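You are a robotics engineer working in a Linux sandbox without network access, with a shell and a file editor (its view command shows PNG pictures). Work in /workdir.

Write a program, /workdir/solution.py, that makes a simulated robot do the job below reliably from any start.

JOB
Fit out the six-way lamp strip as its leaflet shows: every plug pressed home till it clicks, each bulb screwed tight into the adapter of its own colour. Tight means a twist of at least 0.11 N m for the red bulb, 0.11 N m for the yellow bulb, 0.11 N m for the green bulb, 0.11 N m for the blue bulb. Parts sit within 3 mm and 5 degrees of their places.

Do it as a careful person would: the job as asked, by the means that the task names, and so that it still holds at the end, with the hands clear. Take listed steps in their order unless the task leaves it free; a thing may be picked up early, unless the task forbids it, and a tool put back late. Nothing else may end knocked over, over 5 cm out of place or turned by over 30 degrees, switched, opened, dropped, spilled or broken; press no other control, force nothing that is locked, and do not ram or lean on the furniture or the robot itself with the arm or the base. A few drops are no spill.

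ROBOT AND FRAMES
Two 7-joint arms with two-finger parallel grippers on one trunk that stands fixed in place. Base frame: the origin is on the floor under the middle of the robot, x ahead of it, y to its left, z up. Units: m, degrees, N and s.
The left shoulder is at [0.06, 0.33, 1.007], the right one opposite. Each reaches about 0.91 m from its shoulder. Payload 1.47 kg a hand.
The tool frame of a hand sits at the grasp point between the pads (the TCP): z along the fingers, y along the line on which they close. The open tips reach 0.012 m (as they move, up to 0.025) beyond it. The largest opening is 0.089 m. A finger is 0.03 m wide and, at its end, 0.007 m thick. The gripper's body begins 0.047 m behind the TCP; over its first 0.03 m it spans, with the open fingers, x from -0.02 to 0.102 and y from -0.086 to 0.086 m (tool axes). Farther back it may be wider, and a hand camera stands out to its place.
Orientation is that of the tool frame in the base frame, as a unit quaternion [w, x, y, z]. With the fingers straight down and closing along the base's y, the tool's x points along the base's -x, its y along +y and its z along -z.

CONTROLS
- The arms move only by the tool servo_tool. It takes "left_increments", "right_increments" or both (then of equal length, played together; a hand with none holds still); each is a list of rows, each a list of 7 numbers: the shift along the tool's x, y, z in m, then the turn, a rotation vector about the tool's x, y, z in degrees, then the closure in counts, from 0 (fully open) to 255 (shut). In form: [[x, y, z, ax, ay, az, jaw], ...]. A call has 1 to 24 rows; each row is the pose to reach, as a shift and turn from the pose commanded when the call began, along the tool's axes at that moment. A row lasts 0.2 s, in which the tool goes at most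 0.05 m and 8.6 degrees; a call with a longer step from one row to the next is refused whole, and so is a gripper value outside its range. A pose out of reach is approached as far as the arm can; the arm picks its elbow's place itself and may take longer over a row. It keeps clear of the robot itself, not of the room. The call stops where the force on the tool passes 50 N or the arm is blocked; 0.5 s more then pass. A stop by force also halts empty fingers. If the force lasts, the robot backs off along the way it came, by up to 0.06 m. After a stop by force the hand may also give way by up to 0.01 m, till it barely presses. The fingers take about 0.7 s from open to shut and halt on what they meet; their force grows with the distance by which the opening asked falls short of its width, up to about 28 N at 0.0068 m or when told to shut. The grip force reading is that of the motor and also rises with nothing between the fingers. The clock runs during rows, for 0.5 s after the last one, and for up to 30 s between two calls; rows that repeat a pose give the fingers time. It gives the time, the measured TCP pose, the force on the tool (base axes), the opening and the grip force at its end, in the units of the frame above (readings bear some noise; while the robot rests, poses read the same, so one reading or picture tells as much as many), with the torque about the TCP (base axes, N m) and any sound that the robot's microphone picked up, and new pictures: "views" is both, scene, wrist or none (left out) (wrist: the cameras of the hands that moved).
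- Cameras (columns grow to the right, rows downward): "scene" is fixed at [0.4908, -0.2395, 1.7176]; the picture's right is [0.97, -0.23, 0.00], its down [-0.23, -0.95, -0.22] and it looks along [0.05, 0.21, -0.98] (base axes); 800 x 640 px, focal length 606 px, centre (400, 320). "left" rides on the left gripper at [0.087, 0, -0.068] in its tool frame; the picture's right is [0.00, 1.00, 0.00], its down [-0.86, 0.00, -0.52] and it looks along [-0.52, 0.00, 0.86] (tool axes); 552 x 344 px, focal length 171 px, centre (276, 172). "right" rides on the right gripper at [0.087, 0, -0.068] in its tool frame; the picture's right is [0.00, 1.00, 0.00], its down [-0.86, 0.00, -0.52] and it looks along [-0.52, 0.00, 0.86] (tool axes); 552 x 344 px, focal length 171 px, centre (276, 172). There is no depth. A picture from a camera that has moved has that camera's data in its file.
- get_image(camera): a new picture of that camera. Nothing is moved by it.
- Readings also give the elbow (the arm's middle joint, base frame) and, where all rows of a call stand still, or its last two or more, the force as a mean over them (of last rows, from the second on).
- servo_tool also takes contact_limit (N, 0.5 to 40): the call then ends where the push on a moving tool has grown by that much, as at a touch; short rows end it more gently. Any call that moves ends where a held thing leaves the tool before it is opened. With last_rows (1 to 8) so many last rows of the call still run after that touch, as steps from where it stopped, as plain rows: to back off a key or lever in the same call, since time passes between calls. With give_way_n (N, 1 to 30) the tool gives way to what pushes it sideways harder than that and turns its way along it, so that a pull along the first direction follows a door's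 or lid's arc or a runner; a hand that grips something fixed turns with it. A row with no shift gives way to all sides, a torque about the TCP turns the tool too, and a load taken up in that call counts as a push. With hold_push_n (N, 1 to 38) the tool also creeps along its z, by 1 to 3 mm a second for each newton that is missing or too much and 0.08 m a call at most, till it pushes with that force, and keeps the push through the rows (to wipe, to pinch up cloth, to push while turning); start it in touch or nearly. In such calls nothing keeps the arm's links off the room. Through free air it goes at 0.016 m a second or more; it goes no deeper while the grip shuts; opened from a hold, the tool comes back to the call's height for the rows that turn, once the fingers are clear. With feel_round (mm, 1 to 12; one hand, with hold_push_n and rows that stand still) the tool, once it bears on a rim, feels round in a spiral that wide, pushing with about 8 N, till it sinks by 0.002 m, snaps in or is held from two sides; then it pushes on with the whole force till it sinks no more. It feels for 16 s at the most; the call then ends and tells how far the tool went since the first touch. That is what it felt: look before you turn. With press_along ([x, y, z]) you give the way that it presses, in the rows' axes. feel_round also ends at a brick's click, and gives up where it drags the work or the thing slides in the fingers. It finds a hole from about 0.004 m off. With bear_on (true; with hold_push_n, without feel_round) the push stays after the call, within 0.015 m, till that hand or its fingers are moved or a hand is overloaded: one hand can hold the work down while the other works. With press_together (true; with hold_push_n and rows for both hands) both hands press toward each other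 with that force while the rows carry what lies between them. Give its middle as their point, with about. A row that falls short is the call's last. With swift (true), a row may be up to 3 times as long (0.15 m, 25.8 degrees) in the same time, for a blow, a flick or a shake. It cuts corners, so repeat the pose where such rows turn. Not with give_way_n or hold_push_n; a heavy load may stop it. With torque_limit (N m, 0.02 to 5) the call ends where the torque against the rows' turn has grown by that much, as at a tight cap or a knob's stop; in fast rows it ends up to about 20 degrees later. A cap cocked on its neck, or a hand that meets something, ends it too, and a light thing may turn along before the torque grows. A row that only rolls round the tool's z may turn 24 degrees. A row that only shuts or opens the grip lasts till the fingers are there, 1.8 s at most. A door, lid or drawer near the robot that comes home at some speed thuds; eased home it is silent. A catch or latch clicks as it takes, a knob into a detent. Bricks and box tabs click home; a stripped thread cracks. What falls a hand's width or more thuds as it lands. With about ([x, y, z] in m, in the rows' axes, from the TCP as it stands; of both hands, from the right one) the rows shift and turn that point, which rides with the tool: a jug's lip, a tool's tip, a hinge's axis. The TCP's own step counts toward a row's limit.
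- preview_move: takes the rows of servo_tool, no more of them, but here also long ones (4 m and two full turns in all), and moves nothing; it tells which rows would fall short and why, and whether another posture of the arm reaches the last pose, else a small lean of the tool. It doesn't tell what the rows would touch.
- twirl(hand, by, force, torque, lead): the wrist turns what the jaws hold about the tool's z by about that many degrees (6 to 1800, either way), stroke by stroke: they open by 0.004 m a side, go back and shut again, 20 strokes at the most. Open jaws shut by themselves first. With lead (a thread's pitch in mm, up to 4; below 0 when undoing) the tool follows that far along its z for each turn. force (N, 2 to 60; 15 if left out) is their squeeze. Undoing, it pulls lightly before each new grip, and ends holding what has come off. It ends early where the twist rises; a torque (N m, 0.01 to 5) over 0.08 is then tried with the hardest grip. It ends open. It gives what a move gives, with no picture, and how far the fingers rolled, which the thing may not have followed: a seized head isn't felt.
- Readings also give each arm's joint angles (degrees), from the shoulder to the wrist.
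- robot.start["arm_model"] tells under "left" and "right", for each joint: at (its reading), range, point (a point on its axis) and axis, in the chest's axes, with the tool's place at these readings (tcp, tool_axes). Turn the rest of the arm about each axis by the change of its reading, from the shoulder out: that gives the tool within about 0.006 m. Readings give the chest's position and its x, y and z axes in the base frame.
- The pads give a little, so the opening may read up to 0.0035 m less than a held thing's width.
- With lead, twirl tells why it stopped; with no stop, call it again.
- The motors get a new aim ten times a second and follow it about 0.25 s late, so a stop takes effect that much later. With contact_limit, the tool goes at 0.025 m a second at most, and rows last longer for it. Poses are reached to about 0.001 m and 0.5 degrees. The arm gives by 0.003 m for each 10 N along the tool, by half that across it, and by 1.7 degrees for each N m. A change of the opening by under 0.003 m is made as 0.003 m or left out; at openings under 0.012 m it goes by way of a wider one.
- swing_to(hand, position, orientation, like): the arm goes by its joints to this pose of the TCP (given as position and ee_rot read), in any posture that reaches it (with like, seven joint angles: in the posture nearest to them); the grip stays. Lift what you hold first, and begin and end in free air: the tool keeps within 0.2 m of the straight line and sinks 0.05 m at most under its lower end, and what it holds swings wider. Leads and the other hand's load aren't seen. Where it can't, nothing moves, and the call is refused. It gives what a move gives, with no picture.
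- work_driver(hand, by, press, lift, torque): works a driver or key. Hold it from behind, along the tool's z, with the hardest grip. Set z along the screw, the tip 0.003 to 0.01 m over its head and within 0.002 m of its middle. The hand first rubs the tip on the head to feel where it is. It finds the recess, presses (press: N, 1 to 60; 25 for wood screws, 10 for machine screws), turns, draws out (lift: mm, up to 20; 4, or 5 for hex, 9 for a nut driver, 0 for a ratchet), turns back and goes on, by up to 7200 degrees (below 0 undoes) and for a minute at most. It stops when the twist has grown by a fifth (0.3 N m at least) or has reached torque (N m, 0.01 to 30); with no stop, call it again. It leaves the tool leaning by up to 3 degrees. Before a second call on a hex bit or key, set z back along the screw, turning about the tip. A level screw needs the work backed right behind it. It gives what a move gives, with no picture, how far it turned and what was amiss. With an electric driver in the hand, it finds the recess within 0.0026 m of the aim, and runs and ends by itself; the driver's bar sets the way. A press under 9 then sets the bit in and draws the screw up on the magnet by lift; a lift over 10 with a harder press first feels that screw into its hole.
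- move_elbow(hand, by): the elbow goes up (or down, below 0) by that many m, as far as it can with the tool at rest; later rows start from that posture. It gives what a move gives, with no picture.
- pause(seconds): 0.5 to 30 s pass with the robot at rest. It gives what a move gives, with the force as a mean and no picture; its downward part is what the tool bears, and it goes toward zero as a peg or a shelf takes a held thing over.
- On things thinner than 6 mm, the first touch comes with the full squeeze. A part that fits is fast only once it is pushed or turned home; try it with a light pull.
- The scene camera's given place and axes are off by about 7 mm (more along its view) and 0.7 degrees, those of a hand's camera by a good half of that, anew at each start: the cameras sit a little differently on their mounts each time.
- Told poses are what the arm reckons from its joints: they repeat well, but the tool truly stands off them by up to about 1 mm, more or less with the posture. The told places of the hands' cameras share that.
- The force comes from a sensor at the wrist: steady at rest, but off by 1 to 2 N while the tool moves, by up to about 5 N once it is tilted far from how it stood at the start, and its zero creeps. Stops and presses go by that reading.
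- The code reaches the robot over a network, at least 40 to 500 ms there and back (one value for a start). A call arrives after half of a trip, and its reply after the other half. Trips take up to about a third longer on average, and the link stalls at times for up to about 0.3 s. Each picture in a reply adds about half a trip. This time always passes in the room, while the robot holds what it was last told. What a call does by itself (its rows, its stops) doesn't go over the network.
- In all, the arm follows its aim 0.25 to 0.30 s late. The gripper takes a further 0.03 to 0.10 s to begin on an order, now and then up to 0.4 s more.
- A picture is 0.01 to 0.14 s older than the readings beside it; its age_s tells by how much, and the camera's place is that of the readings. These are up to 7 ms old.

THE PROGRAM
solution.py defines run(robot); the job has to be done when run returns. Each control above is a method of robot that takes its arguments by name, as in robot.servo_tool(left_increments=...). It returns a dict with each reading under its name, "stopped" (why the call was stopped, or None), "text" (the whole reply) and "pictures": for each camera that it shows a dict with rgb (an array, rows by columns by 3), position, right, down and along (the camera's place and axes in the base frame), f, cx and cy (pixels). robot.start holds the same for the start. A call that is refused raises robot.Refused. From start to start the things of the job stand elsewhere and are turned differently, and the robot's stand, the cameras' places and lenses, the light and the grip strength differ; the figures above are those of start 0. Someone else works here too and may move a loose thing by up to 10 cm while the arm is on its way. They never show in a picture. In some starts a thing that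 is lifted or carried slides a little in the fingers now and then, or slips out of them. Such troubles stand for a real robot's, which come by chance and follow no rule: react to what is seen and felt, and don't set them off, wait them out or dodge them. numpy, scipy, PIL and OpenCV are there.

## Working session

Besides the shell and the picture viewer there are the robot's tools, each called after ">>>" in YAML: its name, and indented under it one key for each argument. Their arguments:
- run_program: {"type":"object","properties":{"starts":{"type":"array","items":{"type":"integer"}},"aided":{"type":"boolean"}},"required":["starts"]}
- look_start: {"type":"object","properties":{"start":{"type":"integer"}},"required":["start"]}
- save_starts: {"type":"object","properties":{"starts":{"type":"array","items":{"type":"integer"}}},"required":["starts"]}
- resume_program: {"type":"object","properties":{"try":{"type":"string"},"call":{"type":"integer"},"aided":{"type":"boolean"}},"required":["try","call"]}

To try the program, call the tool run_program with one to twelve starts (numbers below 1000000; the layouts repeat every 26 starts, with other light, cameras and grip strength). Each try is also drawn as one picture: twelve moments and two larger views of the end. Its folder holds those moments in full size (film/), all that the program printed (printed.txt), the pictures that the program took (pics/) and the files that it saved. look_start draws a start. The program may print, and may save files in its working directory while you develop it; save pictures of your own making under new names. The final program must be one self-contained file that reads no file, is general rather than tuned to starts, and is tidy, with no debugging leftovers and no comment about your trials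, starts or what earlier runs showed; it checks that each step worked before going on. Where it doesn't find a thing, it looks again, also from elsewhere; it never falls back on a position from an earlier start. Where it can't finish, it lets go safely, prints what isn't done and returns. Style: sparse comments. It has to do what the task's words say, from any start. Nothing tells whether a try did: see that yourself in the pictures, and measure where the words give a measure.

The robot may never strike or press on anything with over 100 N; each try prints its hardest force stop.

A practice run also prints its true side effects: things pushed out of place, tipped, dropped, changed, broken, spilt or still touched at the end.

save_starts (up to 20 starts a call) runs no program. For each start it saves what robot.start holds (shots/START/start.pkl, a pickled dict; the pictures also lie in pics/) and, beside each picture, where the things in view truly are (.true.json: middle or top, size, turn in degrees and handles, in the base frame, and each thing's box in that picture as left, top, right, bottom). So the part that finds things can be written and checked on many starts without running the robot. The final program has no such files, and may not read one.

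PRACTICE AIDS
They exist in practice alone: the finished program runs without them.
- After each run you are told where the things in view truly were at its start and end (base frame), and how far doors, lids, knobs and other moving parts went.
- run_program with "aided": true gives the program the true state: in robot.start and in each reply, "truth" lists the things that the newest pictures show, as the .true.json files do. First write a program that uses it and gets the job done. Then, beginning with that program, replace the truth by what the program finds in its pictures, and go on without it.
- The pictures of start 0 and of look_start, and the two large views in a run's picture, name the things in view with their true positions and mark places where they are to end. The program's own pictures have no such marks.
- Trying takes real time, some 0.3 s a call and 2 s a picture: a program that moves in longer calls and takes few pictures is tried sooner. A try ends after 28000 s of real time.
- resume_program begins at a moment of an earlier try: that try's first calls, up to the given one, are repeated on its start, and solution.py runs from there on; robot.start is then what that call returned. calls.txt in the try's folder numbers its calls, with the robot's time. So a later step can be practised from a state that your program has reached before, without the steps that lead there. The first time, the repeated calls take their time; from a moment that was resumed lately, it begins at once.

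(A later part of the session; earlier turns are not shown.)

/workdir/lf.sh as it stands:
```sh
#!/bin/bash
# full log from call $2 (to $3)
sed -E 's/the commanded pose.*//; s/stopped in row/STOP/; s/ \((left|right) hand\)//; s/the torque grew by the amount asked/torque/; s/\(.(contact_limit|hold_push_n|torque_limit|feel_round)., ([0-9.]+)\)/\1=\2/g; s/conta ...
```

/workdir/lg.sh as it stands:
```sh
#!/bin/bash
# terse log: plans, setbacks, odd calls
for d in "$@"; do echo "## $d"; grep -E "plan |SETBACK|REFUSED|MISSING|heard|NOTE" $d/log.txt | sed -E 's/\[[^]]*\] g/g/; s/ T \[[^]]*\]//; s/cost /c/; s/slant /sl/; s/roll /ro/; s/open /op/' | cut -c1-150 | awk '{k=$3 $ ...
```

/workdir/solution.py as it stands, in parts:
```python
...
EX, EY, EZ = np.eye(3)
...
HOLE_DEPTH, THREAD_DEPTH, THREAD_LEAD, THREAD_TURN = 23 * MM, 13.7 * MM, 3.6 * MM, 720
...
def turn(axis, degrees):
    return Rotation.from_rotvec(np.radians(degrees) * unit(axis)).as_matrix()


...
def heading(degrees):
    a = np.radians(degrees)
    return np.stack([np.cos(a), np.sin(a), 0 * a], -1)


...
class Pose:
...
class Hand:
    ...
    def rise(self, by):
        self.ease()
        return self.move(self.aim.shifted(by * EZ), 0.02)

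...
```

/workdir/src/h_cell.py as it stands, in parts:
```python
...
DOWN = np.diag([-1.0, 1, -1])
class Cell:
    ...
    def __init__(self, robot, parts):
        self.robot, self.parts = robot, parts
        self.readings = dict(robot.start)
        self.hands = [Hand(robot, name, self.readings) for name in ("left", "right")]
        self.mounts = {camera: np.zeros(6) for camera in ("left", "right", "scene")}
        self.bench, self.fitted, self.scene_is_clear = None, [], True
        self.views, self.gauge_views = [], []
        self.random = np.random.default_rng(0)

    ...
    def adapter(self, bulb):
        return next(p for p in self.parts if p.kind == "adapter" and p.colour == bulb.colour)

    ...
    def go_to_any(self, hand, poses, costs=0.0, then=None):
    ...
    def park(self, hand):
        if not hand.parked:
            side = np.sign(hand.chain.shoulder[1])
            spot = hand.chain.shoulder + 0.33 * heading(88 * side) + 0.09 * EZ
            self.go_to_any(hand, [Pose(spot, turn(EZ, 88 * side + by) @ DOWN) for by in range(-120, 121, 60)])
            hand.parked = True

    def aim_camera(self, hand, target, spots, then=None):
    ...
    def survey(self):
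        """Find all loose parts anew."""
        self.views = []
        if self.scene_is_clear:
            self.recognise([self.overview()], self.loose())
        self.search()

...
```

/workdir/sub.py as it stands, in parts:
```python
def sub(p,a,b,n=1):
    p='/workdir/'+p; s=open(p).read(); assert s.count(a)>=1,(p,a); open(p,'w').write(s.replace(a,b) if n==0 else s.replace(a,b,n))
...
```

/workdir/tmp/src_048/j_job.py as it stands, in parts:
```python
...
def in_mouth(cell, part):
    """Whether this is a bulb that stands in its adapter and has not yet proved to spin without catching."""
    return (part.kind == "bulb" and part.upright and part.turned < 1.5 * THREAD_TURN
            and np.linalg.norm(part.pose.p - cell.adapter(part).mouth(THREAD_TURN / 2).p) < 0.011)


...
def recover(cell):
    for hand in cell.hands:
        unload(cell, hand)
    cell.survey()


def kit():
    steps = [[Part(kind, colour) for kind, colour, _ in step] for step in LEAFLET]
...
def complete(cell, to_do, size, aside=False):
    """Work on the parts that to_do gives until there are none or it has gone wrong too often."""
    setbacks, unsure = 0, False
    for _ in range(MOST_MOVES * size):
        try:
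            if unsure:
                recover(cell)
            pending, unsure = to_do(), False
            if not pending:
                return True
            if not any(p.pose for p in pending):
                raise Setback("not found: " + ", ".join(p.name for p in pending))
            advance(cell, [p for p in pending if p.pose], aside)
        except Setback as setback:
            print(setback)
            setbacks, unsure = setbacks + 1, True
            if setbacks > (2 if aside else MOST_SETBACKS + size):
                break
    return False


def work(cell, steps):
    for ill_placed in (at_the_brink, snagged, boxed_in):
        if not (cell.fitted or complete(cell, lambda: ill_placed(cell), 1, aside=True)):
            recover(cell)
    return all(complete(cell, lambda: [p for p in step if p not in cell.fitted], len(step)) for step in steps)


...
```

>>> run_program:
  starts: [204,79,212,213,214,215,216,217,218,219,220,221]
  aided: false

```text
start 204: the program ran to its end; ended at 1599 s after 704 calls; force stops 0; side effects: none; picture: runs/049_start204/film.png
truly, at the start (base frame, m): dome night light middle [0.495, 0.02, 0.773], turned -90.0 degrees; dome night light middle [0.41, 0.18, 0.754], turned 160.0 degrees; red bulb adapter middle [0.644, 0.029, 0.75], turned -140.0 degrees; yellow bulb adapter middle [0.632, -0.18, 0.75], turned 143.0 degrees; green bulb adapter middle [0.628, -0.105, 0.75], turned 173.0 degrees; blue bulb adapter middle [0.456, -0.277, 0.75], turned -63.0 degrees; red bulb middle [0.495, -0.066, 0.772], turned -90.0 degrees; yellow bulb middle [0.52, 0.251, 0.749], turned 22.0 degrees; green bulb middle [0.631, -0.029, 0.749], turned -160.0 degrees; blue bulb middle [0.55, -0.234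, 0.749], turned 64.0 degrees; stand post middle [0.55, -0.31, 0.8], turned -90.0 degrees; stopper rod middle [0.608, -0.31, 0.806], turned -90.0 degrees; spacer sleeve middle [0.485, -0.395, 0.745], turned -90.0 degrees
truly, at the end (base frame, m): dome night light middle [0.715, 0.116, 0.781], turned -45.0 degrees; dome night light middle [0.715, -0.076, 0.781], turned 135.0 degrees; red bulb adapter middle [0.716, 0.18, 0.785], turned -45.0 degrees; yellow bulb adapter middle [0.715, 0.052, 0.785], turned 135.0 degrees; green bulb adapter middle [0.716, -0.012, 0.785], turned 135.0 degrees; blue bulb adapter middle [0.715, -0.14, 0.785], turned -45.0 degrees; red bulb middle [0.716, 0.18, 0.841], turned -56.0 degrees; yellow bulb middle [0.716, 0.052, 0.841], turned 50.0 degrees; green bulb middle [0.716, -0.013, 0.841], turned 142.0 degrees; blue bulb middle [0.715, -0.14, 0.841], turned -150.0 degrees
the arm was held up: stopped (left hand): the held thing left the tool; the commanded pose is now the measured one
The lamp strip is fitted out.

start 79: the program ran to its end; ended at 1303 s after 621 calls; force stops 0; side effects: none; picture: runs/049_start79/film.png
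truly, at the start (base frame, m): dome night light middle [0.485, -0.191, 0.753], turned -155.0 degrees; dome night light middle [0.28, -0.469, 0.753], turned -46.0 degrees; red bulb adapter middle [0.345, -0.158, 0.777], turned -90.0 degrees; yellow bulb adapter middle [0.277, -0.171, 0.75], turned 85.0 degrees; green bulb adapter middle [0.482, -0.455, 0.751], turned -173.0 degrees; blue bulb adapter middle [0.328, -0.569, 0.75], turned -167.0 degrees; red bulb middle [0.292, -0.387, 0.749], turned 129.0 degrees; yellow bulb middle [0.491, -0.339, 0.749], turned 51.0 degrees; green bulb middle [0.261, -0.309, 0.749], turned -152.0 degrees; blue bulb middle [0.425, -0.576, 0.749], turned -52.0 degrees; stopper rod middle [0.458, -0.66, 0.806], turned -90.0 degrees; stand post middle [0.4, -0.66, 0.8], turned -90.0 degrees; bean hopper middle [0.53, -0.66, 0.778], turned -90.0 degrees; lamp strip leaflet middle [0.722, -0.309, 0.863], turned -89.0 degrees; spacer sleeve middle [0.335, -0.745, 0.745], turned -90.0 degrees
truly, at the end (base frame, m): dome night light middle [0.565, -0.234, 0.781], turned -45.0 degrees; dome night light middle [0.565, -0.426, 0.781], turned 135.0 degrees; red bulb adapter middle [0.565, -0.17, 0.785], turned -45.0 degrees; yellow bulb adapter middle [0.565, -0.298, 0.785], turned 135.0 degrees; green bulb adapter middle [0.566, -0.363, 0.785], turned 135.0 degrees; blue bulb adapter middle [0.565, -0.49, 0.785], turned -45.0 degrees; red bulb middle [0.565, -0.171, 0.841], turned 180.0 degrees; yellow bulb middle [0.565, -0.297, 0.841], turned -92.0 degrees; green bulb middle [0.565, -0.363, 0.841], turned 36.0 degrees; blue bulb middle [0.565, -0.49, 0.841], turned -65.0 degrees; spacer sleeve middle [0.335, -0.745, 0.745], turned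 -90.0 degrees
The lamp strip is fitted out.

start 212: the program ran to its end; ended at 1312 s after 636 calls; force stops 0; side effects: none; picture: runs/049_start212/film.png
truly, at the start (base frame, m): dome night light middle [0.522, -0.168, 0.754], turned -106.0 degrees; dome night light middle [0.36, 0.225, 0.753], turned -151.0 degrees; red bulb adapter middle [0.356, 0.132, 0.777], turned -45.0 degrees; yellow bulb adapter middle [0.319, 0.065, 0.75], turned -103.0 degrees; green bulb adapter middle [0.715, -0.04, 0.75], turned -139.0 degrees; blue bulb adapter middle [0.657, -0.17, 0.75], turned 48.0 degrees; red bulb middle [0.519, 0.187, 0.752], turned 39.0 degrees; yellow bulb middle [0.558, 0.115, 0.749], turned 147.0 degrees; green bulb middle [0.405, -0.019, 0.749], turned 176.0 degrees; blue bulb middle [0.655, 0.013, 0.749], turned -130.0 degrees; lamp strip leaflet middle [0.812, 0.237, 0.863], turned -43.0 degrees; stand post middle [0.75, -0.184, 0.8], turned -45.0 degrees; stopper rod middle [0.791, -0.143, 0.806], turned -45.0 degrees
truly, at the end (base frame, m): dome night light middle [0.565, 0.234, 0.781], turned 180.0 degrees; dome night light middle [0.701, 0.098, 0.781], turned 180.0 degrees; red bulb adapter middle [0.52, 0.279, 0.785], turned 0.0 degrees; yellow bulb adapter middle [0.611, 0.189, 0.785], turned 0.0 degrees; green bulb adapter middle [0.656, 0.143, 0.785], turned 180.0 degrees; blue bulb adapter middle [0.746, 0.053, 0.785], turned -180.0 degrees; red bulb middle [0.519, 0.28, 0.841], turned 123.0 degrees; yellow bulb middle [0.61, 0.188, 0.841], turned -116.0 degrees; green bulb middle [0.655, 0.143, 0.841], turned -89.0 degrees; blue bulb middle [0.747, 0.053, 0.841], turned 166.0 degrees
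The lamp strip is fitted out.

start 213: the program ran to its end; ended at 1317 s after 666 calls; force stops 0; side effects: none; picture: runs/049_start213/film.png
truly, at the start (base frame, m): dome night light middle [0.732, -0.177, 0.753], turned 66.0 degrees; dome night light middle [0.466, -0.215, 0.753], turned 71.0 degrees; red bulb adapter middle [0.379, -0.147, 0.75], turned -59.0 degrees; yellow bulb adapter middle [0.631, -0.088, 0.75], turned -100.0 degrees; green bulb adapter middle [0.592, -0.031, 0.75], turned 132.0 degrees; blue bulb adapter middle [0.737, -0.327, 0.75], turned 11.0 degrees; red bulb middle [0.537, 0.03, 0.749], turned -44.0 degrees; yellow bulb middle [0.568, -0.301, 0.749], turned 147.0 degrees; green bulb middle [0.46, 0.089, 0.749], turned -71.0 degrees; blue bulb middle [0.658, -0.385, 0.749], turned -134.0 degrees
truly, at the end (base frame, m): dome night light middle [0.736, -0.079, 0.781], turned 180.0 degrees; dome night light middle [0.601, 0.057, 0.781], turned 180.0 degrees; red bulb adapter middle [0.555, 0.103, 0.785], turned 180.0 degrees; yellow bulb adapter middle [0.645, 0.012, 0.785], turned 0.0 degrees; green bulb adapter middle [0.691, -0.033, 0.785], turned 180.0 degrees; blue bulb adapter middle [0.781, -0.124, 0.785], turned 180.0 degrees; red bulb middle [0.555, 0.103, 0.841], turned -87.0 degrees; yellow bulb middle [0.643, 0.012, 0.841], turned -175.0 degrees; green bulb middle [0.691, -0.034, 0.841], turned 111.0 degrees; blue bulb middle [0.781, -0.123, 0.841], turned -98.0 degrees
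no way to bring the night light to its place
the blue adapter is not where it was
The lamp strip is fitted out.

start 214: the program ran to its end; ended at 1555 s after 721 calls; force stops 0; side effects: none; picture: runs/049_start214/film.png
truly, at the start (base frame, m): dome night light middle [0.462, -0.197, 0.754], turned -144.0 degrees; dome night light middle [0.374, 0.164, 0.754], turned -139.0 degrees; red bulb adapter middle [0.346, -0.094, 0.75], turned 166.0 degrees; yellow bulb adapter middle [0.714, -0.17, 0.75], turned -62.0 degrees; green bulb adapter middle [0.663, -0.235, 0.75], turned 83.0 degrees; blue bulb adapter middle [0.564, -0.217, 0.777], turned -45.0 degrees; red bulb middle [0.531, -0.285, 0.749], turned -124.0 degrees; yellow bulb middle [0.464, 0.08, 0.749], turned -122.0 degrees; green bulb middle [0.259, 0.037, 0.749], turned 103.0 degrees; blue bulb middle [0.61, -0.052, 0.749], turned -51.0 degrees; lamp strip leaflet middle [0.718, 0.153, 0.863], turned -44.0 degrees
truly, at the end (base frame, m): dome night light middle [0.665, -0.008, 0.781], turned 0.0 degrees; dome night light middle [0.53, 0.128, 0.781], turned 0.0 degrees; red bulb adapter middle [0.485, 0.173, 0.785], turned 180.0 degrees; yellow bulb adapter middle [0.576, 0.083, 0.785], turned 0.0 degrees; green bulb adapter middle [0.621, 0.037, 0.785], turned 180.0 degrees; blue bulb adapter middle [0.711, -0.053, 0.785], turned 0.0 degrees; red bulb middle [0.486, 0.173, 0.841], turned -76.0 degrees; yellow bulb middle [0.576, 0.083, 0.841], turned -146.0 degrees; green bulb middle [0.621, 0.037, 0.841], turned -31.0 degrees; blue bulb middle [0.711, -0.054, 0.841], turned -178.0 degrees
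the green bulb does not go in
the blue bulb is not where it was
The lamp strip is fitted out.

start 215: the program ran to its end; ended at 1765 s after 712 calls; force stops 0; side effects: none; picture: runs/049_start215/film.png
truly, at the start (base frame, m): dome night light middle [0.468, 0.171, 0.754], turned 45.0 degrees; dome night light middle [0.53, 0.095, 0.754], turned -173.0 degrees; red bulb adapter middle [0.349, -0.011, 0.75], turned 94.0 degrees; yellow bulb adapter middle [0.537, -0.117, 0.777], turned -125.0 degrees; green bulb adapter middle [0.607, -0.003, 0.75], turned -134.0 degrees; blue bulb adapter middle [0.695, -0.21, 0.75], turned -119.0 degrees; red bulb middle [0.614, -0.255, 0.749], turned 136.0 degrees; yellow bulb middle [0.437, -0.109, 0.749], turned -67.0 degrees; green bulb middle [0.284, 0.099, 0.747], turned 139.0 degrees; blue bulb middle [0.753, -0.126, 0.749], turned -85.0 degrees; lamp strip leaflet middle [0.731, 0.204, 0.863], turned -45.0 degrees
truly, at the end (base frame, m): dome night light middle [0.701, 0.028, 0.781], turned 180.0 degrees; dome night light middle [0.565, 0.163, 0.781], turned 0.0 degrees; red bulb adapter middle [0.52, 0.209, 0.785], turned 180.0 degrees; yellow bulb adapter middle [0.611, 0.118, 0.785], turned 180.0 degrees; green bulb adapter middle [0.656, 0.073, 0.785], turned 0.0 degrees; blue bulb adapter middle [0.747, -0.018, 0.785], turned 180.0 degrees; red bulb middle [0.52, 0.209, 0.841], turned -47.0 degrees; yellow bulb middle [0.611, 0.118, 0.841], turned -123.0 degrees; green bulb middle [0.655, 0.073, 0.841], turned -135.0 degrees; blue bulb middle [0.747, -0.018, 0.841], turned -173.0 degrees
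the arm was held up: stopped (right hand): the held thing left the tool; the commanded pose is now the measured one
the red adapter slipped from the fingers
The lamp strip is fitted out.

start 216: the program ran to its end; ended at 1450 s after 649 calls; force stops 0; side effects: none; picture: runs/049_start216/film.png
truly, at the start (base frame, m): dome night light middle [0.231, 0.109, 0.754], turned 101.0 degrees; dome night light middle [0.411, 0.208, 0.754], turned -57.0 degrees; red bulb adapter middle [0.293, 0.042, 0.75], turned 122.0 degrees; yellow bulb adapter middle [0.669, -0.063, 0.751], turned -133.0 degrees; green bulb adapter middle [0.656, -0.154, 0.75], turned 20.0 degrees; blue bulb adapter middle [0.513, -0.175, 0.75], turned 110.0 degrees; red bulb middle [0.449, -0.135, 0.749], turned -126.0 degrees; yellow bulb middle [0.438, 0.093, 0.772], turned -45.0 degrees; green bulb middle [0.542, 0.077, 0.749], turned -141.0 degrees; blue bulb middle [0.389, -0.05, 0.749], turned -53.0 degrees; stand post middle [0.714, -0.219, 0.8], turned -45.0 degrees; stopper rod middle [0.755, -0.178, 0.806], turned -45.0 degrees
truly, at the end (base frame, m): dome night light middle [0.666, 0.063, 0.781], turned -180.0 degrees; dome night light middle [0.529, 0.199, 0.781], turned 180.0 degrees; red bulb adapter middle [0.484, 0.244, 0.785], turned 180.0 degrees; yellow bulb adapter middle [0.575, 0.154, 0.785], turned 0.0 degrees; green bulb adapter middle [0.62, 0.108, 0.785], turned 180.0 degrees; blue bulb adapter middle [0.711, 0.018, 0.785], turned 0.0 degrees; red bulb middle [0.483, 0.244, 0.841], turned -93.0 degrees; yellow bulb middle [0.574, 0.154, 0.841], turned -20.0 degrees; green bulb middle [0.62, 0.109, 0.841], turned -104.0 degrees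; blue bulb middle [0.71, 0.017, 0.841], turned 177.0 degrees
the yellow adapter is not where it was
The lamp strip is fitted out.

start 217: the program ran to its end; ended at 1256 s after 611 calls; force stops 0; side effects: none; picture: runs/049_start217/film.png
truly, at the start (base frame, m): dome night light middle [0.356, -0.242, 0.754], turned 149.0 degrees; dome night light middle [0.538, -0.037, 0.755], turned -79.0 degrees; red bulb adapter middle [0.316, 0.221, 0.75], turned 112.0 degrees; yellow bulb adapter middle [0.542, 0.154, 0.752], turned -91.0 degrees; green bulb adapter middle [0.526, -0.13, 0.75], turned 168.0 degrees; blue bulb adapter middle [0.34, -0.153, 0.75], turned -99.0 degrees; red bulb middle [0.342, 0.029, 0.749], turned -87.0 degrees; yellow bulb middle [0.463, 0.253, 0.749], turned 8.0 degrees; green bulb middle [0.354, 0.149, 0.768], turned 173.0 degrees; blue bulb middle [0.481, -0.223, 0.749], turned 140.0 degrees; stopper rod middle [0.508, -0.31, 0.806], turned -90.0 degrees; stand post middle [0.45, -0.31, 0.8], turned -90.0 degrees; bean hopper middle [0.58, -0.31, 0.778], turned -90.0 degrees; spacer sleeve middle [0.385, -0.395, 0.745], turned -90.0 degrees; lamp strip leaflet middle [0.773, -0.009, 0.863], turned -94.0 degrees; clamp knob middle [0.38, -0.485, 0.741], turned -90.0 degrees
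truly, at the end (base frame, m): dome night light middle [0.615, -0.076, 0.781], turned 135.0 degrees; dome night light middle [0.615, 0.116, 0.781], turned -45.0 degrees; red bulb adapter middle [0.615, 0.18, 0.785], turned 135.0 degrees; yellow bulb adapter middle [0.615, 0.052, 0.785], turned -45.0 degrees; green bulb adapter middle [0.615, -0.011, 0.785], turned 135.0 degrees; blue bulb adapter middle [0.615, -0.14, 0.785], turned 135.0 degrees; red bulb middle [0.615, 0.18, 0.841], turned 163.0 degrees; yellow bulb middle [0.614, 0.052, 0.841], turned 94.0 degrees; green bulb middle [0.615, -0.011, 0.841], turned -177.0 degrees; blue bulb middle [0.615, -0.14, 0.841], turned -148.0 degrees
the yellow bulb is not where it was
The lamp strip is fitted out.

start 218: the program ran to its end; ended at 1422 s after 637 calls; force stops 0; side effects: none; picture: runs/049_start218/film.png
truly, at the start (base frame, m): dome night light middle [0.523, -0.288, 0.754], turned -72.0 degrees; dome night light middle [0.548, -0.011, 0.753], turned -143.0 degrees; red bulb adapter middle [0.442, 0.089, 0.75], turned -129.0 degrees; yellow bulb adapter middle [0.716, -0.156, 0.75], turned 130.0 degrees; green bulb adapter middle [0.444, -0.171, 0.751], turned 30.0 degrees; blue bulb adapter middle [0.673, -0.346, 0.75], turned -49.0 degrees; red bulb middle [0.704, -0.259, 0.749], turned 129.0 degrees; yellow bulb middle [0.296, -0.038, 0.749], turned -34.0 degrees; green bulb middle [0.389, -0.114, 0.749], turned -12.0 degrees; blue bulb middle [0.669, -0.116, 0.75], turned -123.0 degrees; stand post middle [0.75, -0.325, 0.8], turned -45.0 degrees; stopper rod middle [0.791, -0.284, 0.806], turned -45.0 degrees; spacer sleeve middle [0.764, -0.431, 0.745],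 turned -45.0 degrees; bean hopper middle [0.841, -0.233, 0.778], turned -45.0 degrees
truly, at the end (base frame, m): dome night light middle [0.566, 0.093, 0.781], turned 0.0 degrees; dome night light middle [0.701, -0.043, 0.781], turned -180.0 degrees; red bulb adapter middle [0.52, 0.138, 0.785], turned 0.0 degrees; yellow bulb adapter middle [0.611, 0.047, 0.785], turned 180.0 degrees; green bulb adapter middle [0.655, 0.002, 0.785], turned 180.0 degrees; blue bulb adapter middle [0.747, -0.088, 0.785], turned 0.0 degrees; red bulb middle [0.519, 0.138, 0.841], turned 146.0 degrees; yellow bulb middle [0.61, 0.048, 0.841], turned 177.0 degrees; green bulb middle [0.655, 0.002, 0.841], turned -88.0 degrees; blue bulb middle [0.746, -0.088, 0.841], turned -140.0 degrees
The lamp strip is fitted out.

start 219: the program ran to its end; ended at 1290 s after 605 calls; force stops 0; side effects: none; picture: runs/049_start219/film.png
truly, at the start (base frame, m): dome night light middle [0.341, -0.027, 0.754], turned 149.0 degrees; dome night light middle [0.398, 0.18, 0.753], turned -97.0 degrees; red bulb adapter middle [0.356, 0.062, 0.777], turned -45.0 degrees; yellow bulb adapter middle [0.602, 0.032, 0.754], turned -113.0 degrees; green bulb adapter middle [0.425, -0.11, 0.75], turned 174.0 degrees; blue bulb adapter middle [0.749, -0.097, 0.756], turned -161.0 degrees; red bulb middle [0.663, -0.054, 0.749], turned -119.0 degrees; yellow bulb middle [0.493, 0.131, 0.749], turned 96.0 degrees; green bulb middle [0.538, -0.214, 0.749], turned -117.0 degrees; blue bulb middle [0.594, -0.27, 0.749], turned -143.0 degrees; lamp strip leaflet middle [0.74, 0.21, 0.863], turned -47.0 degrees; stand post middle [0.75, -0.255, 0.8], turned -45.0 degrees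; stopper rod middle [0.791, -0.214, 0.806], turned -45.0 degrees
truly, at the end (base frame, m): dome night light middle [0.701, 0.027, 0.781], turned -180.0 degrees; dome night light middle [0.565, 0.163, 0.781], turned -180.0 degrees; red bulb adapter middle [0.52, 0.209, 0.785], turned 0.0 degrees; yellow bulb adapter middle [0.61, 0.118, 0.785], turned 180.0 degrees; green bulb adapter middle [0.655, 0.073, 0.785], turned 180.0 degrees; blue bulb adapter middle [0.746, -0.018, 0.785], turned 180.0 degrees; red bulb middle [0.521, 0.209, 0.841], turned -77.0 degrees; yellow bulb middle [0.61, 0.118, 0.841], turned 177.0 degrees; green bulb middle [0.655, 0.073, 0.841], turned -123.0 degrees; blue bulb middle [0.746, -0.018, 0.841], turned -49.0 degrees
The lamp strip is fitted out.

start 220: the program ran to its end; ended at 1353 s after 623 calls; force stops 0; side effects: none; picture: runs/049_start220/film.png
truly, at the start (base frame, m): dome night light middle [0.705, -0.208, 0.754], turned -94.0 degrees; dome night light middle [0.312, 0.015, 0.753], turned 20.0 degrees; red bulb adapter middle [0.518, 0.097, 0.75], turned -62.0 degrees; yellow bulb adapter middle [0.462, -0.114, 0.75], turned 47.0 degrees; green bulb adapter middle [0.658, -0.288, 0.75], turned -74.0 degrees; blue bulb adapter middle [0.528, -0.193, 0.751], turned -158.0 degrees; red bulb middle [0.727, -0.08, 0.752], turned 102.0 degrees; yellow bulb middle [0.473, 0.057, 0.772], turned -45.0 degrees; green bulb middle [0.376, -0.052, 0.752], turned 121.0 degrees; blue bulb middle [0.592, 0.036, 0.749], turned -16.0 degrees; lamp strip leaflet middle [0.768, 0.218, 0.863], turned -44.0 degrees; stand post middle [0.75, -0.255, 0.8], turned -45.0 degrees
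truly, at the end (base frame, m): dome night light middle [0.701, 0.028, 0.781], turned 180.0 degrees; dome night light middle [0.565, 0.163, 0.781], turned 180.0 degrees; red bulb adapter middle [0.521, 0.208, 0.785], turned 0.0 degrees; yellow bulb adapter middle [0.611, 0.118, 0.785], turned 180.0 degrees; green bulb adapter middle [0.656, 0.073, 0.785], turned 0.0 degrees; blue bulb adapter middle [0.747, -0.018, 0.785], turned 180.0 degrees; red bulb middle [0.521, 0.208, 0.841], turned 160.0 degrees; yellow bulb middle [0.612, 0.118, 0.841], turned -23.0 degrees; green bulb middle [0.657, 0.073, 0.841], turned -108.0 degrees; blue bulb middle [0.747, -0.018, 0.841], turned -127.0 degrees
the blue adapter did not click
The lamp strip is fitted out.

start 221: the program ran to its end; ended at 1360 s after 620 calls; force stops 0; side effects: none; picture: runs/049_start221/film.png
truly, at the start (base frame, m): dome night light middle [0.324, -0.008, 0.754], turned -148.0 degrees; dome night light middle [0.344, 0.208, 0.753], turned -31.0 degrees; red bulb adapter middle [0.282, 0.155, 0.751], turned 143.0 degrees; yellow bulb adapter middle [0.284, 0.044, 0.75], turned 3.0 degrees; green bulb adapter middle [0.642, -0.178, 0.75], turned -141.0 degrees; blue bulb adapter middle [0.464, -0.129, 0.75], turned -61.0 degrees; red bulb middle [0.618, 0.027, 0.752], turned -163.0 degrees; yellow bulb middle [0.51, 0.092, 0.749], turned 142.0 degrees; green bulb middle [0.538, -0.246, 0.747], turned -90.0 degrees; blue bulb middle [0.684, -0.101, 0.749], turned -72.0 degrees; stand post middle [0.714, -0.219, 0.8], turned -45.0 degrees; stopper rod middle [0.755, -0.178, 0.806], turned -45.0 degrees; lamp strip leaflet middle [0.731, 0.258, 0.863], turned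 -45.0 degrees; spacer sleeve middle [0.728, -0.325, 0.745], turned -45.0 degrees; bean hopper middle [0.806, -0.127, 0.778], turned -45.0 degrees
truly, at the end (base frame, m): dome night light middle [0.53, 0.199, 0.781], turned -180.0 degrees; dome night light middle [0.665, 0.063, 0.781], turned 180.0 degrees; red bulb adapter middle [0.485, 0.244, 0.785], turned 180.0 degrees; yellow bulb adapter middle [0.575, 0.154, 0.785], turned 0.0 degrees; green bulb adapter middle [0.621, 0.108, 0.785], turned 0.0 degrees; blue bulb adapter middle [0.711, 0.018, 0.785], turned 180.0 degrees; red bulb middle [0.485, 0.244, 0.841], turned -99.0 degrees; yellow bulb middle [0.576, 0.154, 0.841], turned 170.0 degrees; green bulb middle [0.621, 0.109, 0.841], turned -55.0 degrees; blue bulb middle [0.711, 0.018, 0.841], turned -98.0 degrees
the yellow bulb is not where it was
The lamp strip is fitted out.
```

```bash
cd /workdir
for s in 220 214 215; do ./lg.sh runs/049_start$s | grep -B2 -A3 SETBACK | cut -c1-140; echo; done
```

```text
162 354 plan plug_in 30 blue adapter right c1.64 sl24 ro0 op53 4.4s
162 354 NOTE pick blue adapter right c1.64 sl24 d-1 op53 ->31
183 396 SETBACK the blue adapter did not click
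191 409 plan plug_in 30 blue adapter left c2.36 sl24 ro-0 op53 11.0s
191 409 NOTE pick blue adapter left c2.36 sl24 d11 op53 ->31
     208 457.1 l servo 8 ('hold_push_n', 26) g 40.8 F [-5.4, 3.4, 23.0]  heard: snap stops so far: 1

44 109 REFUSED swing_to right [ 87   4 -15 160  56 -20  87] [310.1  -7.1 819.5] it found no way ther
44 109 REFUSED swing_to right [ 77  -3 -15 157  48   2 108] [291.5   2.  817.8] it found no way ther
63 143 SETBACK the green bulb does not go in
70 154 REFUSED swing_to right [ 57  15  -9 124   8  46  89] [365.4  23.5 819.2] it found no way ther
70 154 REFUSED swing_to right [ 65   8 -18 135  18  32  79] [365.3  14.1 826.6] it found no way ther
70 154 REFUSED swing_to right [ 89 -11 -32 151  84  -5  18] [364.9  -4.6 899.2] it found no way ther
70 154 SETBACK no clear way for the arm
70 154 REFUSED swing_to right [ 57  15  -9 124   8  46  89] [365.4  23.5 819.2] it found no way ther
70 154 REFUSED swing_to right [ 65   8 -18 135  18  32  79] [365.3  14.1 826.6] it found no way ther
70 154 REFUSED swing_to right [ 89 -11 -32 151  84  -5  18] [364.9  -4.6 899.2] it found no way ther
70 154 SETBACK no clear way for the arm
70 154 REFUSED swing_to right [ 71  16 -23 123  13  47  85] [365.4  23.5 819.2] it found no way ther
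70 154 REFUSED swing_to right [ 75   9 -29 135  22  33  76] [365.3  14.1 826.6] it found no way ther
81 174 NOTE boxed [] 10s
--
321 703 plan stand_up 0 green adapter right c1.59 sl74 ro0 op53 1.8s
325 710 NOTE pick green adapter right c1.54 sl74 d7 op53 ->19
330 719 SETBACK the blue bulb is not where it was
333 726 plan stand_up 0 green adapter right c2.66 sl74 ro0 op53 2.1s
333 726 NOTE pick green adapter right c2.66 sl74 d4 op53 ->19
348 761 plan plug_in 30 green adapter right c1.55 sl0 ro0 op53 2.7s

47 122 plan lay_down 0 night light right c3.65 sl-90 ro-10 op59 3.7s
51 148 NOTE pick night light right c3.62 sl-90 d-0 op55 ->14
60 172 SETBACK the arm was held up: stopped (right hand): the held thing left the tool; the commanded pose is now the measured one
64 178 NOTE boxed [] 8s
64 178 plan lay_down 0 night light right c3.23 sl83 ro0 op85 6.3s
69 203 NOTE pick night light right c2.82 END op85 ->14
--
254 639 plan stand_up 0 red adapter right c1.28 sl58 ro0 op53 7.1s
258 652 NOTE pick red adapter right c1.47 sl-50 d7 op53 ->19
267 674 SETBACK the red adapter slipped from the fingers
269 678 REFUSED swing_to right [  0 -88   3 173 -24  77  55] [ 250.9 -422.3  987.3] it found no way ther
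269 678 SETBACK no clear way for the arm
272 684 plan stand_up 0 red adapter left c2.36 sl58 ro0 op53 12.1s
283 720 NOTE pick red adapter left c1.72 sl74 d8 op53 ->19
301 762 plan plug_in 30 red adapter left c1.58 sl0 ro0 op53 2.5s
```

```bash
cd /workdir && for d in runs/049_start*; do echo -n "$d "; grep -E "NOTE (screwed|bore)" $d/log.txt | awk '{ if($4=="bore") printf "%s ",$5; else printf "(%s) ",$7}'; echo " snaps $(grep -c 'heard: snap' $d/log.txt) other: $(grep -o 'heard: [a-z,]*' $d/log.txt | grep -v snap | tr '\n' ' ')"; done
```

```text
runs/049_start204 0.166 (714) 0.154 (711) 0.151 (708) 0.156 (711)  snaps 6 other: 
runs/049_start212 0.184 (713) 0.170 (714) 0.151 (710) 0.146 (708)  snaps 6 other: 
runs/049_start213 0.157 (710) 0.153 (709) 0.170 (715) 0.157 (714)  snaps 6 other: 
runs/049_start214 0.153 (710) 0.159 (712) 0.159 (711) 0.192 (715)  snaps 6 other: 
runs/049_start215 0.171 (712) 0.158 (712) 0.179 (713) 0.172 (709)  snaps 6 other: 
runs/049_start216 0.160 (712) 0.158 (711) 0.147 (708) 0.151 (711)  snaps 6 other: 
runs/049_start217 0.179 (712) 0.159 (712) 0.146 (710) 0.159 (711)  snaps 6 other: 
runs/049_start218 0.161 (711) 0.161 (712) 0.159 (712) 0.153 (709)  snaps 6 other: 
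runs/049_start219 0.167 (710) 0.156 (713) 0.179 (711) 0.146 (710)  snaps 6 other: 
runs/049_start220 0.165 (711) 0.163 (713) 0.169 (711) 0.166 (708)  snaps 6 other: 
runs/049_start221 0.150 (710) 0.161 (711) 0.151 (711) 0.168 (710)  snaps 6 other: 
runs/049_start79 0.163 (710) 0.174 (713) 0.156 (710) 0.164 (710)  snaps 6 other: 
```

```bash
cd /workdir && W=175 ./lf.sh 049_start220 168 191 | grep -v found; echo; W=150 ./lf.sh 049_start214 41 81 | grep -v -E "found|REFUSED"
```

```text
168 364.9 r servo 1 [589.8 -90. 864.9] g 52.8 F [-0.7,-1.2,-0.5] T [0.18,-0.1,0.0] 
169 368.0 r servo 12 cl=6 [595. -70.9 819.4] g 52.8 F [-0.5,-1.1,-0.4] T [0.16,-0.08,0.02] 
170 369.1 r servo 1 [595.2 -71.1 819.6] g 39.2 F [-0.5,-1.3,-0.4] T [0.21,-0.07,0.02] 
171 374.6 r servo 24 cl=7 [594.3 -70.9 865.6] g 39.2 F [-0.5,-1.0,-1.0] T [0.17,-0.07,0.01] 
172 375 look 121 drift [-0.6 -0.4 -0.1]
172 375 load [-3. 0. 24.7] [ 23.2 0. -52.4] blue adapter [596.6 -64.5 821.5] tilt 1
173 377.0 r swing 0 [740.6 -21.1 895.6] g 39.2 F [-0.5,-1.5,-0.7] T [0.21,-0.06,0.09] [ 33 44 -13 74 18 40 -16]
174 378.1 r swing 0 [740.6 -21.7 869.3] g 39.2 F [-0.1,-1.5,-0.7] T [0.2,-0.03,0.1] [ 32 46 -12 75 18 36 -17]
175 378 look 48 drift [-0.1 -0.2 0. ]
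175 378 load [-6.5 0.1 28.2] [ 22. 0. -52.9] blue adapter [746.1 -18.6 821.1] tilt 1
176 379.9 r servo 3 [743.3 -21.2 856.5] g 39.2 F [-0.5,-1.4,-0.9] T [0.2,-0.08,0.05] 
177 383.0 r servo 11 cl=3 [743.9 -21.2 845.8] g 39.2 F [-0.2,-1.1,0.5] T [0.18,-0.09,0.06] STOP 11: force; 
177 383 lower -> 13.3
178 385.6 r servo 21 push=5 tl=0.06 [743.5 -19.2 845.7] g 39.2 F [-0.1,-1.8,0.4] T [0.21,-0.06,0.09] STOP 8: torque; 
179 387.6 r servo 6 push=9 tl=0.1 [745.9 -19.3 845.7] g 39.2 F [-2.8,-2.4,8.5] T [0.16,-0.02,0.05] 
180 389.9 r servo 8 push=26 [746.9 -17.3 844.9] g 39.2 F [-4.3,-2.9,24.1] T [0.22,-0.04,0.13] 
181 392.1 r servo 8 push=32 [746. -17.8 844.3] g 39.2 F [-4.9,-2.3,30.9] T [0.32,-0.21,0.14] 
182 395.0 r servo 8 push=38 [746.7 -17.4 844. ] g 39.2 F [-0.7,-1.4,1.2] T [0.29,-0.09,0.09] stops so far: 1 STOP 8: the arm was blocked; 
183 396.4 r servo 3 [746.3 -17.4 884.6] g 39.2 F [-0.7,-1.5,-1.1] T [0.23,-0.12,0.05] stops so far: 1
183 396 SETBACK the blue adapter did not click
183 396 == checkpoint
184 398.3 r swing 0 [592.2 -68.7 854.3] g 39.2 F [-0.6,-1.6,-0.7] T [0.23,-0.08,0.04] [ 18 21 7 115 24 27 -56] stops so far: 1
185 398 look 124 drift [-0.5 -0.6 0.2]
185 398 load [-6.5 0.1 28.2] [ 22. 0. -52.9] blue adapter [595.6 -65.5 805.7] tilt 0
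186 402.9 r servo 18 cl=3 [593.1 -67.8 819.5] g 39.2 F [-0.7,-1.2,-0.8] T [0.18,-0.1,0.02] stops so far: 1
186 403 lower -> -4.7
187 404.1 r servo 1 [593.2 -67.9 819.5] g 48.4 F [-0.7,-1.4,-0.4] T [0.2,-0.11,0.03] stops so far: 1
188 405.4 r servo 3 [593. -68. 867.7] g 48.4 F [-0.3,-1.4,-0.2] T [0.2,-0.04,0.05] stops so far: 1
189 407.8 r swing 0 [ 249.8 -535.6 1027.9] g 48.4 F [-0.4,-1.0,-0.3] T [0.14,-0.05,0.0] [-53 -29 1 132 6 88 -58] stops so far: 1
190 409.3 r swing 0 [ 71. -660.2 1097.2] g 48.4 F [-0.1,-0.6,0.3] T [0.07,-0.03,0.01] [-79 -29 -7 122 -3 86 -57] stops so far: 1
191 409 3.7s
191 409 == checkpoint
191 409 plan plug_in 30 blue adapter left cost 2.36 slant 24 roll -0 open 53 11.0s
191 409 NOTE pick blue adapter left cost 2.36 sl24 d11 op53 ->31

41 101.7 r servo 12 cl=6 [253.7 18.9 767.6] g 52.8 F [-0.3,0.4,0.2] T [-0.06,-0.04,0.01] 
42 103.5 r servo 1 [253.8 18.8 767.7] g 43.5 F [-0.2,0.2,-0.1] T [-0.02,-0.01,0.01] 
43 109.1 r servo 24 [254.2 19. 814.5] g 43.5 F [0.0,0.4,-0.3] T [-0.06,0.02,0.02] 
44 109 look 18 drift [0. 0.6 0.3]
44 109 load [-1.4 0.1 16.9] [ 55.2 0. -15.4] green bulb [259.4 37.4 795.6] tilt 79
45 112.2 r swing 0 [291.4 2.3 894.9] g 43.5 F [0.0,0.3,-0.2] T [-0.05,-0.03,-0.02] [ 70 -20 -16 159 44 15 109]
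46 113.8 r swing 0 [309.9 -6.6 894.8] g 43.5 F [-0.1,0.1,-0.3] T [-0.02,-0.05,-0.03] [ 83 -18 -20 166 47 -12 90]
47 115.3 r swing 0 [328.5 -16.3 894.6] g 43.5 F [0.0,0.5,-0.5] T [-0.05,-0.08,-0.08] [ 92 -4 -16 164 61 -37 60]
48 116.8 r swing 0 [347. -26.1 895.2] g 43.5 F [-0.5,0.2,-0.6] T [-0.01,-0.17,-0.09] [ 99 16 -19 159 67 -55 34]
49 118.5 r swing 0 [365. -36.4 824.6] g 43.5 F [-0.2,0.2,-0.4] T [-0.02,-0.15,-0.1] [100 49 -19 150 68 -66 22]
50 118 look 142 drift [0.5 0.7 0.7]
50 118 load [-1.6 0.1 17.3] [ 55.3 -0.5 -14.9] green bulb [381.8 -33.7 803.8] tilt 1
51 122.9 r servo 19 cl=3 [364.6 -37.4 806. ] g 43.5 F [-0.3,0.2,-0.9] T [0.0,-0.22,-0.1] STOP 12: force; 
51 123 lower -> 16.0
52 123.9 r servo 1 [364.2 -37.4 815.7] g 43.5 F [-0.3,0.1,-0.9] T [0.01,-0.22,-0.09] 
53 126.4 r servo 16 cl=3 [360.8 -38.2 807.4] g 43.5 F [-0.1,0.1,-0.6] T [0.0,-0.23,-0.09] STOP 8: force; 
53 126 lower -> 17.4
54 127.4 r servo 1 [360.5 -38.2 815.9] g 43.5 F [-0.1,0.2,-0.7] T [0.0,-0.18,-0.1] 
55 129.8 r servo 16 cl=3 [367.8 -36.4 809. ] g 43.5 F [-0.5,0.0,-0.4] T [-0.02,-0.16,-0.11] STOP 8: force; 
55 130 lower -> 19.0
56 130.9 r servo 1 [367.8 -36.4 815.5] g 43.5 F [-0.2,0.2,-0.7] T [0.0,-0.19,-0.1] 
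57 133.3 r servo 16 cl=3 [364.7 -40.6 807.4] g 43.5 F [-0.4,0.4,0.1] T [0.03,-0.18,-0.06] STOP 8: force; 
57 133 lower -> 17.4
58 134.4 r servo 1 [364.6 -40.4 814.9] g 43.5 F [-0.5,0.1,-1.0] T [0.01,-0.23,-0.09] 
59 136.8 r servo 16 cl=3 [364.3 -34.8 807.5] g 43.5 F [-0.3,-0.1,-0.7] T [-0.01,-0.22,-0.1] STOP 8: force; 
59 137 lower -> 17.5
60 137.8 r servo 1 [364.3 -34.7 815.9] g 43.5 F [-0.2,0.3,-1.0] T [0.01,-0.23,-0.11] 
61 140.9 r servo 16 cl=3 [363.2 -37. 794.2] g 43.5 F [-0.3,0.1,-0.6] T [-0.01,-0.17,-0.09] 
61 141 lower -> 4.2
62 142.1 r servo 2 [363.3 -37. 816.1] g 43.5 F [-0.5,0.3,-0.8] T [0.0,-0.21,-0.12] 
63 143.1 r servo 1 [363. -37.9 825.8] g 43.5 F [-0.3,0.2,-0.5] T [-0.01,-0.16,-0.1] 
63 143 SETBACK the green bulb does not go in
63 143 == checkpoint
64 144.3 r swing 0 [365.2 -36.8 824.5] g 43.5 F [-0.3,0.1,-0.8] T [0.0,-0.2,-0.09] [116 55 -31 151 69 -54 30]
65 144 look 139 drift [0.2 0.9 0.6]
65 144 load [-1.8 0. 17.8] [ 55.4 -0.3 -14.7] green bulb [382.7 -33.1 803.6] tilt 0
66 148.7 r servo 19 cl=3 [364.2 -37.6 795.1] g 43.5 F [-0.2,0.3,-0.8] T [0.0,-0.2,-0.1] 
66 149 lower -> 4.7
67 149.9 r servo 2 [363.9 -37.7 816.1] g 43.5 F [-0.1,0.2,-0.9] T [0.0,-0.21,-0.1] 
68 150.9 r servo 1 [364. -37.7 826. ] g 43.5 F [-0.3,0.2,-0.9] T [0.01,-0.22,-0.1] 
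69 152.6 r swing 0 [365.3 -26. 849.8] g 43.5 F [0.2,-0.1,-0.5] T [-0.01,-0.12,-0.04] [111 28 -34 156 63 -44 38]
70 154.1 r swing 0 [365.1 -14.2 849.2] g 43.5 F [0.0,0.2,-0.3] T [-0.04,-0.06,-0.07] [ 97 3 -34 157 51 -21 51]
70 154 SETBACK no clear way for the arm
70 154 SETBACK no clear way for the arm
71 158.1 r swing 0 [364.5 -4.3 899.3] g 43.5 F [-0.1,0.5,-0.3] T [-0.07,-0.05,-0.07] [ 94 -12 -37 151 84 -6 18]
72 159.7 r swing 0 [365.6 4.6 899.1] g 43.5 F [0.1,0.3,-0.1] T [-0.06,-0.02,-0.02] [ 78 -11 -35 148 59 22 40]
73 161.2 r swing 0 [365.3 14.1 899.3] g 43.5 F [-0.3,0.3,0.0] T [-0.06,-0.04,-0.01] [ 73 -1 -32 133 31 44 65]
74 162.6 r swing 0 [366.1 23.7 819.5] g 43.5 F [-0.4,-0.4,-0.5] T [0.05,-0.04,0.01] [ 72 17 -25 123 14 47 84]
75 163 look 58 drift [-0. 0.8 0.6]
75 163 load [-1.3 0.1 16.8] [ 55.2 0.1 -15.2] green bulb [353.2 35. 800.1] tilt 78
76 166.0 r servo 13 cl=3 [365.2 22.9 793.7] g 43.5 F [-0.5,0.2,0.5] T [0.02,-0.01,0.01] STOP 10: force; 
76 166 lower -> 1.0
77 167.2 r servo 1 [365.3 22.8 793.7] g 52.5 F [-0.4,0.0,-0.2] T [-0.01,-0.05,0.02] 
78 168.6 r servo 3 [365.2 23. 844.3] g 52.5 F [-0.3,-0.2,0.0] T [0.02,-0.03,0.01] 
79 171.6 r swing 0 [ 219. -477.8 1012.7] g 52.5 F [0.0,0.2,0.3] T [-0.05,-0.01,0.01] [-27 -32 -17 136 -1 98 72]
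80 173.5 r swing 0 [ 71.9 -659.8 1097.3] g 52.5 F [-0.4,0.0,-0.3] T [-0.01,-0.08,-0.02] [-70 -29 -13 122 -6 87 67]
81 174 4.0s
81 174 NOTE boxed [] 10s
81 174 == checkpoint
81 174 plan stand_up 0 night light right cost 1.81 slant 66 roll 0 open 59 5.3s
```

```bash
cd /workdir && export PYTHONPATH=$PYTHONPATH:exp OMP_NUM_THREADS=1; cp -r src tmp/src_049; python3 - <<'E'
from sub import *
sub('src/j_job.py','''    return (part.kind == "bulb" and part.upright and part.turned < 1.5 * THREAD_TURN
            and np''','''    return (part.kind == "bulb" and part.upright and part.turned < 1.5 * THREAD_TURN and cell.adapter(part) in cell.fitted
            and np''')
sub('src/j_job.py','''    cell.survey()

''','''    cell.survey()
    cell.unsure = False

''')
sub('src/j_job.py','''    setbacks, unsure = 0, False
''','''    setbacks = 0
''')
sub('src/j_job.py','''            if unsure:
                recover(cell)
            pending, unsure = to_do(), False
''','''            if cell.unsure:
                recover(cell)
            pending = to_do()
''')
sub('src/j_job.py','setbacks, unsure = setbacks + 1, True','setbacks, cell.unsure = setbacks + 1, True')
sub('src/j_job.py','''        if not (cell.fitted or complete(cell, lambda: ill_placed(cell), 1, aside=True)):
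            recover(cell)
''','''        complete(cell, lambda: ill_placed(cell), 1, aside=True)
''')
sub('src/h_cell.py','self.bench, self.fitted, self.scene_is_clear = None, [], True','self.bench, self.fitted, self.scene_is_clear, self.unsure = None, [], True, False')
sub('src/h_cell.py','''        if not hand.parked:
            side = np.sign(hand.chain.shoulder[1])
            spot = hand.chain.shoulder + 0.33 * heading(88 * side) + 0.09 * EZ
            self.go_to_any(hand, [Pose(spot, turn(EZ, 88 * side + by) @ DOWN) for by in range(-120, 121, 60)])
            hand.parked = True
''','''        side = 88 * np.sign(hand.chain.shoulder[1])
        spot = hand.chain.shoulder + 0.33 * heading(side) + 0.09 * EZ
        if not hand.parked:
            try:
                self.go_to_any(hand, [Pose(spot, turn(EZ, side + by) @ DOWN) for by in range(-120, 121, 60)])
            except NoWay:
                # The next attempt then starts from another posture.
                hand.rise(0.05)
                raise
            hand.parked = True
''')
E
python3 build.py; awk 'length>120{print FILENAME":"FNR": "length}' src/*.py | wc -l; awk 'length>120{print FILENAME":"FNR": "length}' src/*.py | tr '\n' ' '; python3 -m pyflakes solution.py 2>&1 | head; grep -nE "print\(|open\(|pickle|truth|import |start [0-9]|try [0-9]|layout" solution.py; cat build.py
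```

```text
26
src/b_solids.py:100: 122 src/b_solids.py:159: 123 src/b_solids.py:205: 122 src/b_solids.py:236: 123 src/c_vision.py:178: 122 src/d_parts.py:41: 123 src/d_parts.py:194: 121 src/d_parts.py:231: 121 src/e_arm.py:61: 121 src/e_arm.py:86: 122 src/e_arm.py:117: 121 src/g_plan.py:52: 121 src/g_plan.py:90: 129 src/g_plan.py:117: 126 src/g_plan.py:123: 124 src/h_cell.py:90: 122 src/h_cell.py:136: 121 src/h_cell.py:168: 123 src/h_cell.py:174: 129 src/h_cell.py:189: 129 src/h_cell.py:263: 122 src/i_handling.py:16: 122 src/i_handling.py:143: 123 src/j_job.py:5: 122 src/j_job.py:12: 122 src/j_job.py:103: 121 
python3.13: No module named pyflakes
2:from contextlib import suppress
3:from functools import lru_cache
4:from itertools import product
6:import cv2
7:import numpy as np
8:from scipy.ndimage import map_coordinates
9:from scipy.spatial.transform import Rotation
2077:            print(setback)
2097:        print(setback)
2103:    print("Not done: " + ", ".join(left) if left else "The lamp strip is fitted out.")
import glob,sys
parts=sorted(glob.glob('/workdir/src/[a-y]_*.py'))
txt='\n\n'.join(open(p).read().rstrip()+'\n' for p in parts)
open('/workdir/lib.py','w').write(txt)
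extra=''.join('\n\n'+open(p).read() for p in sys.argv[1:])
open('/workdir/solution.py','w').write(txt+extra)
```

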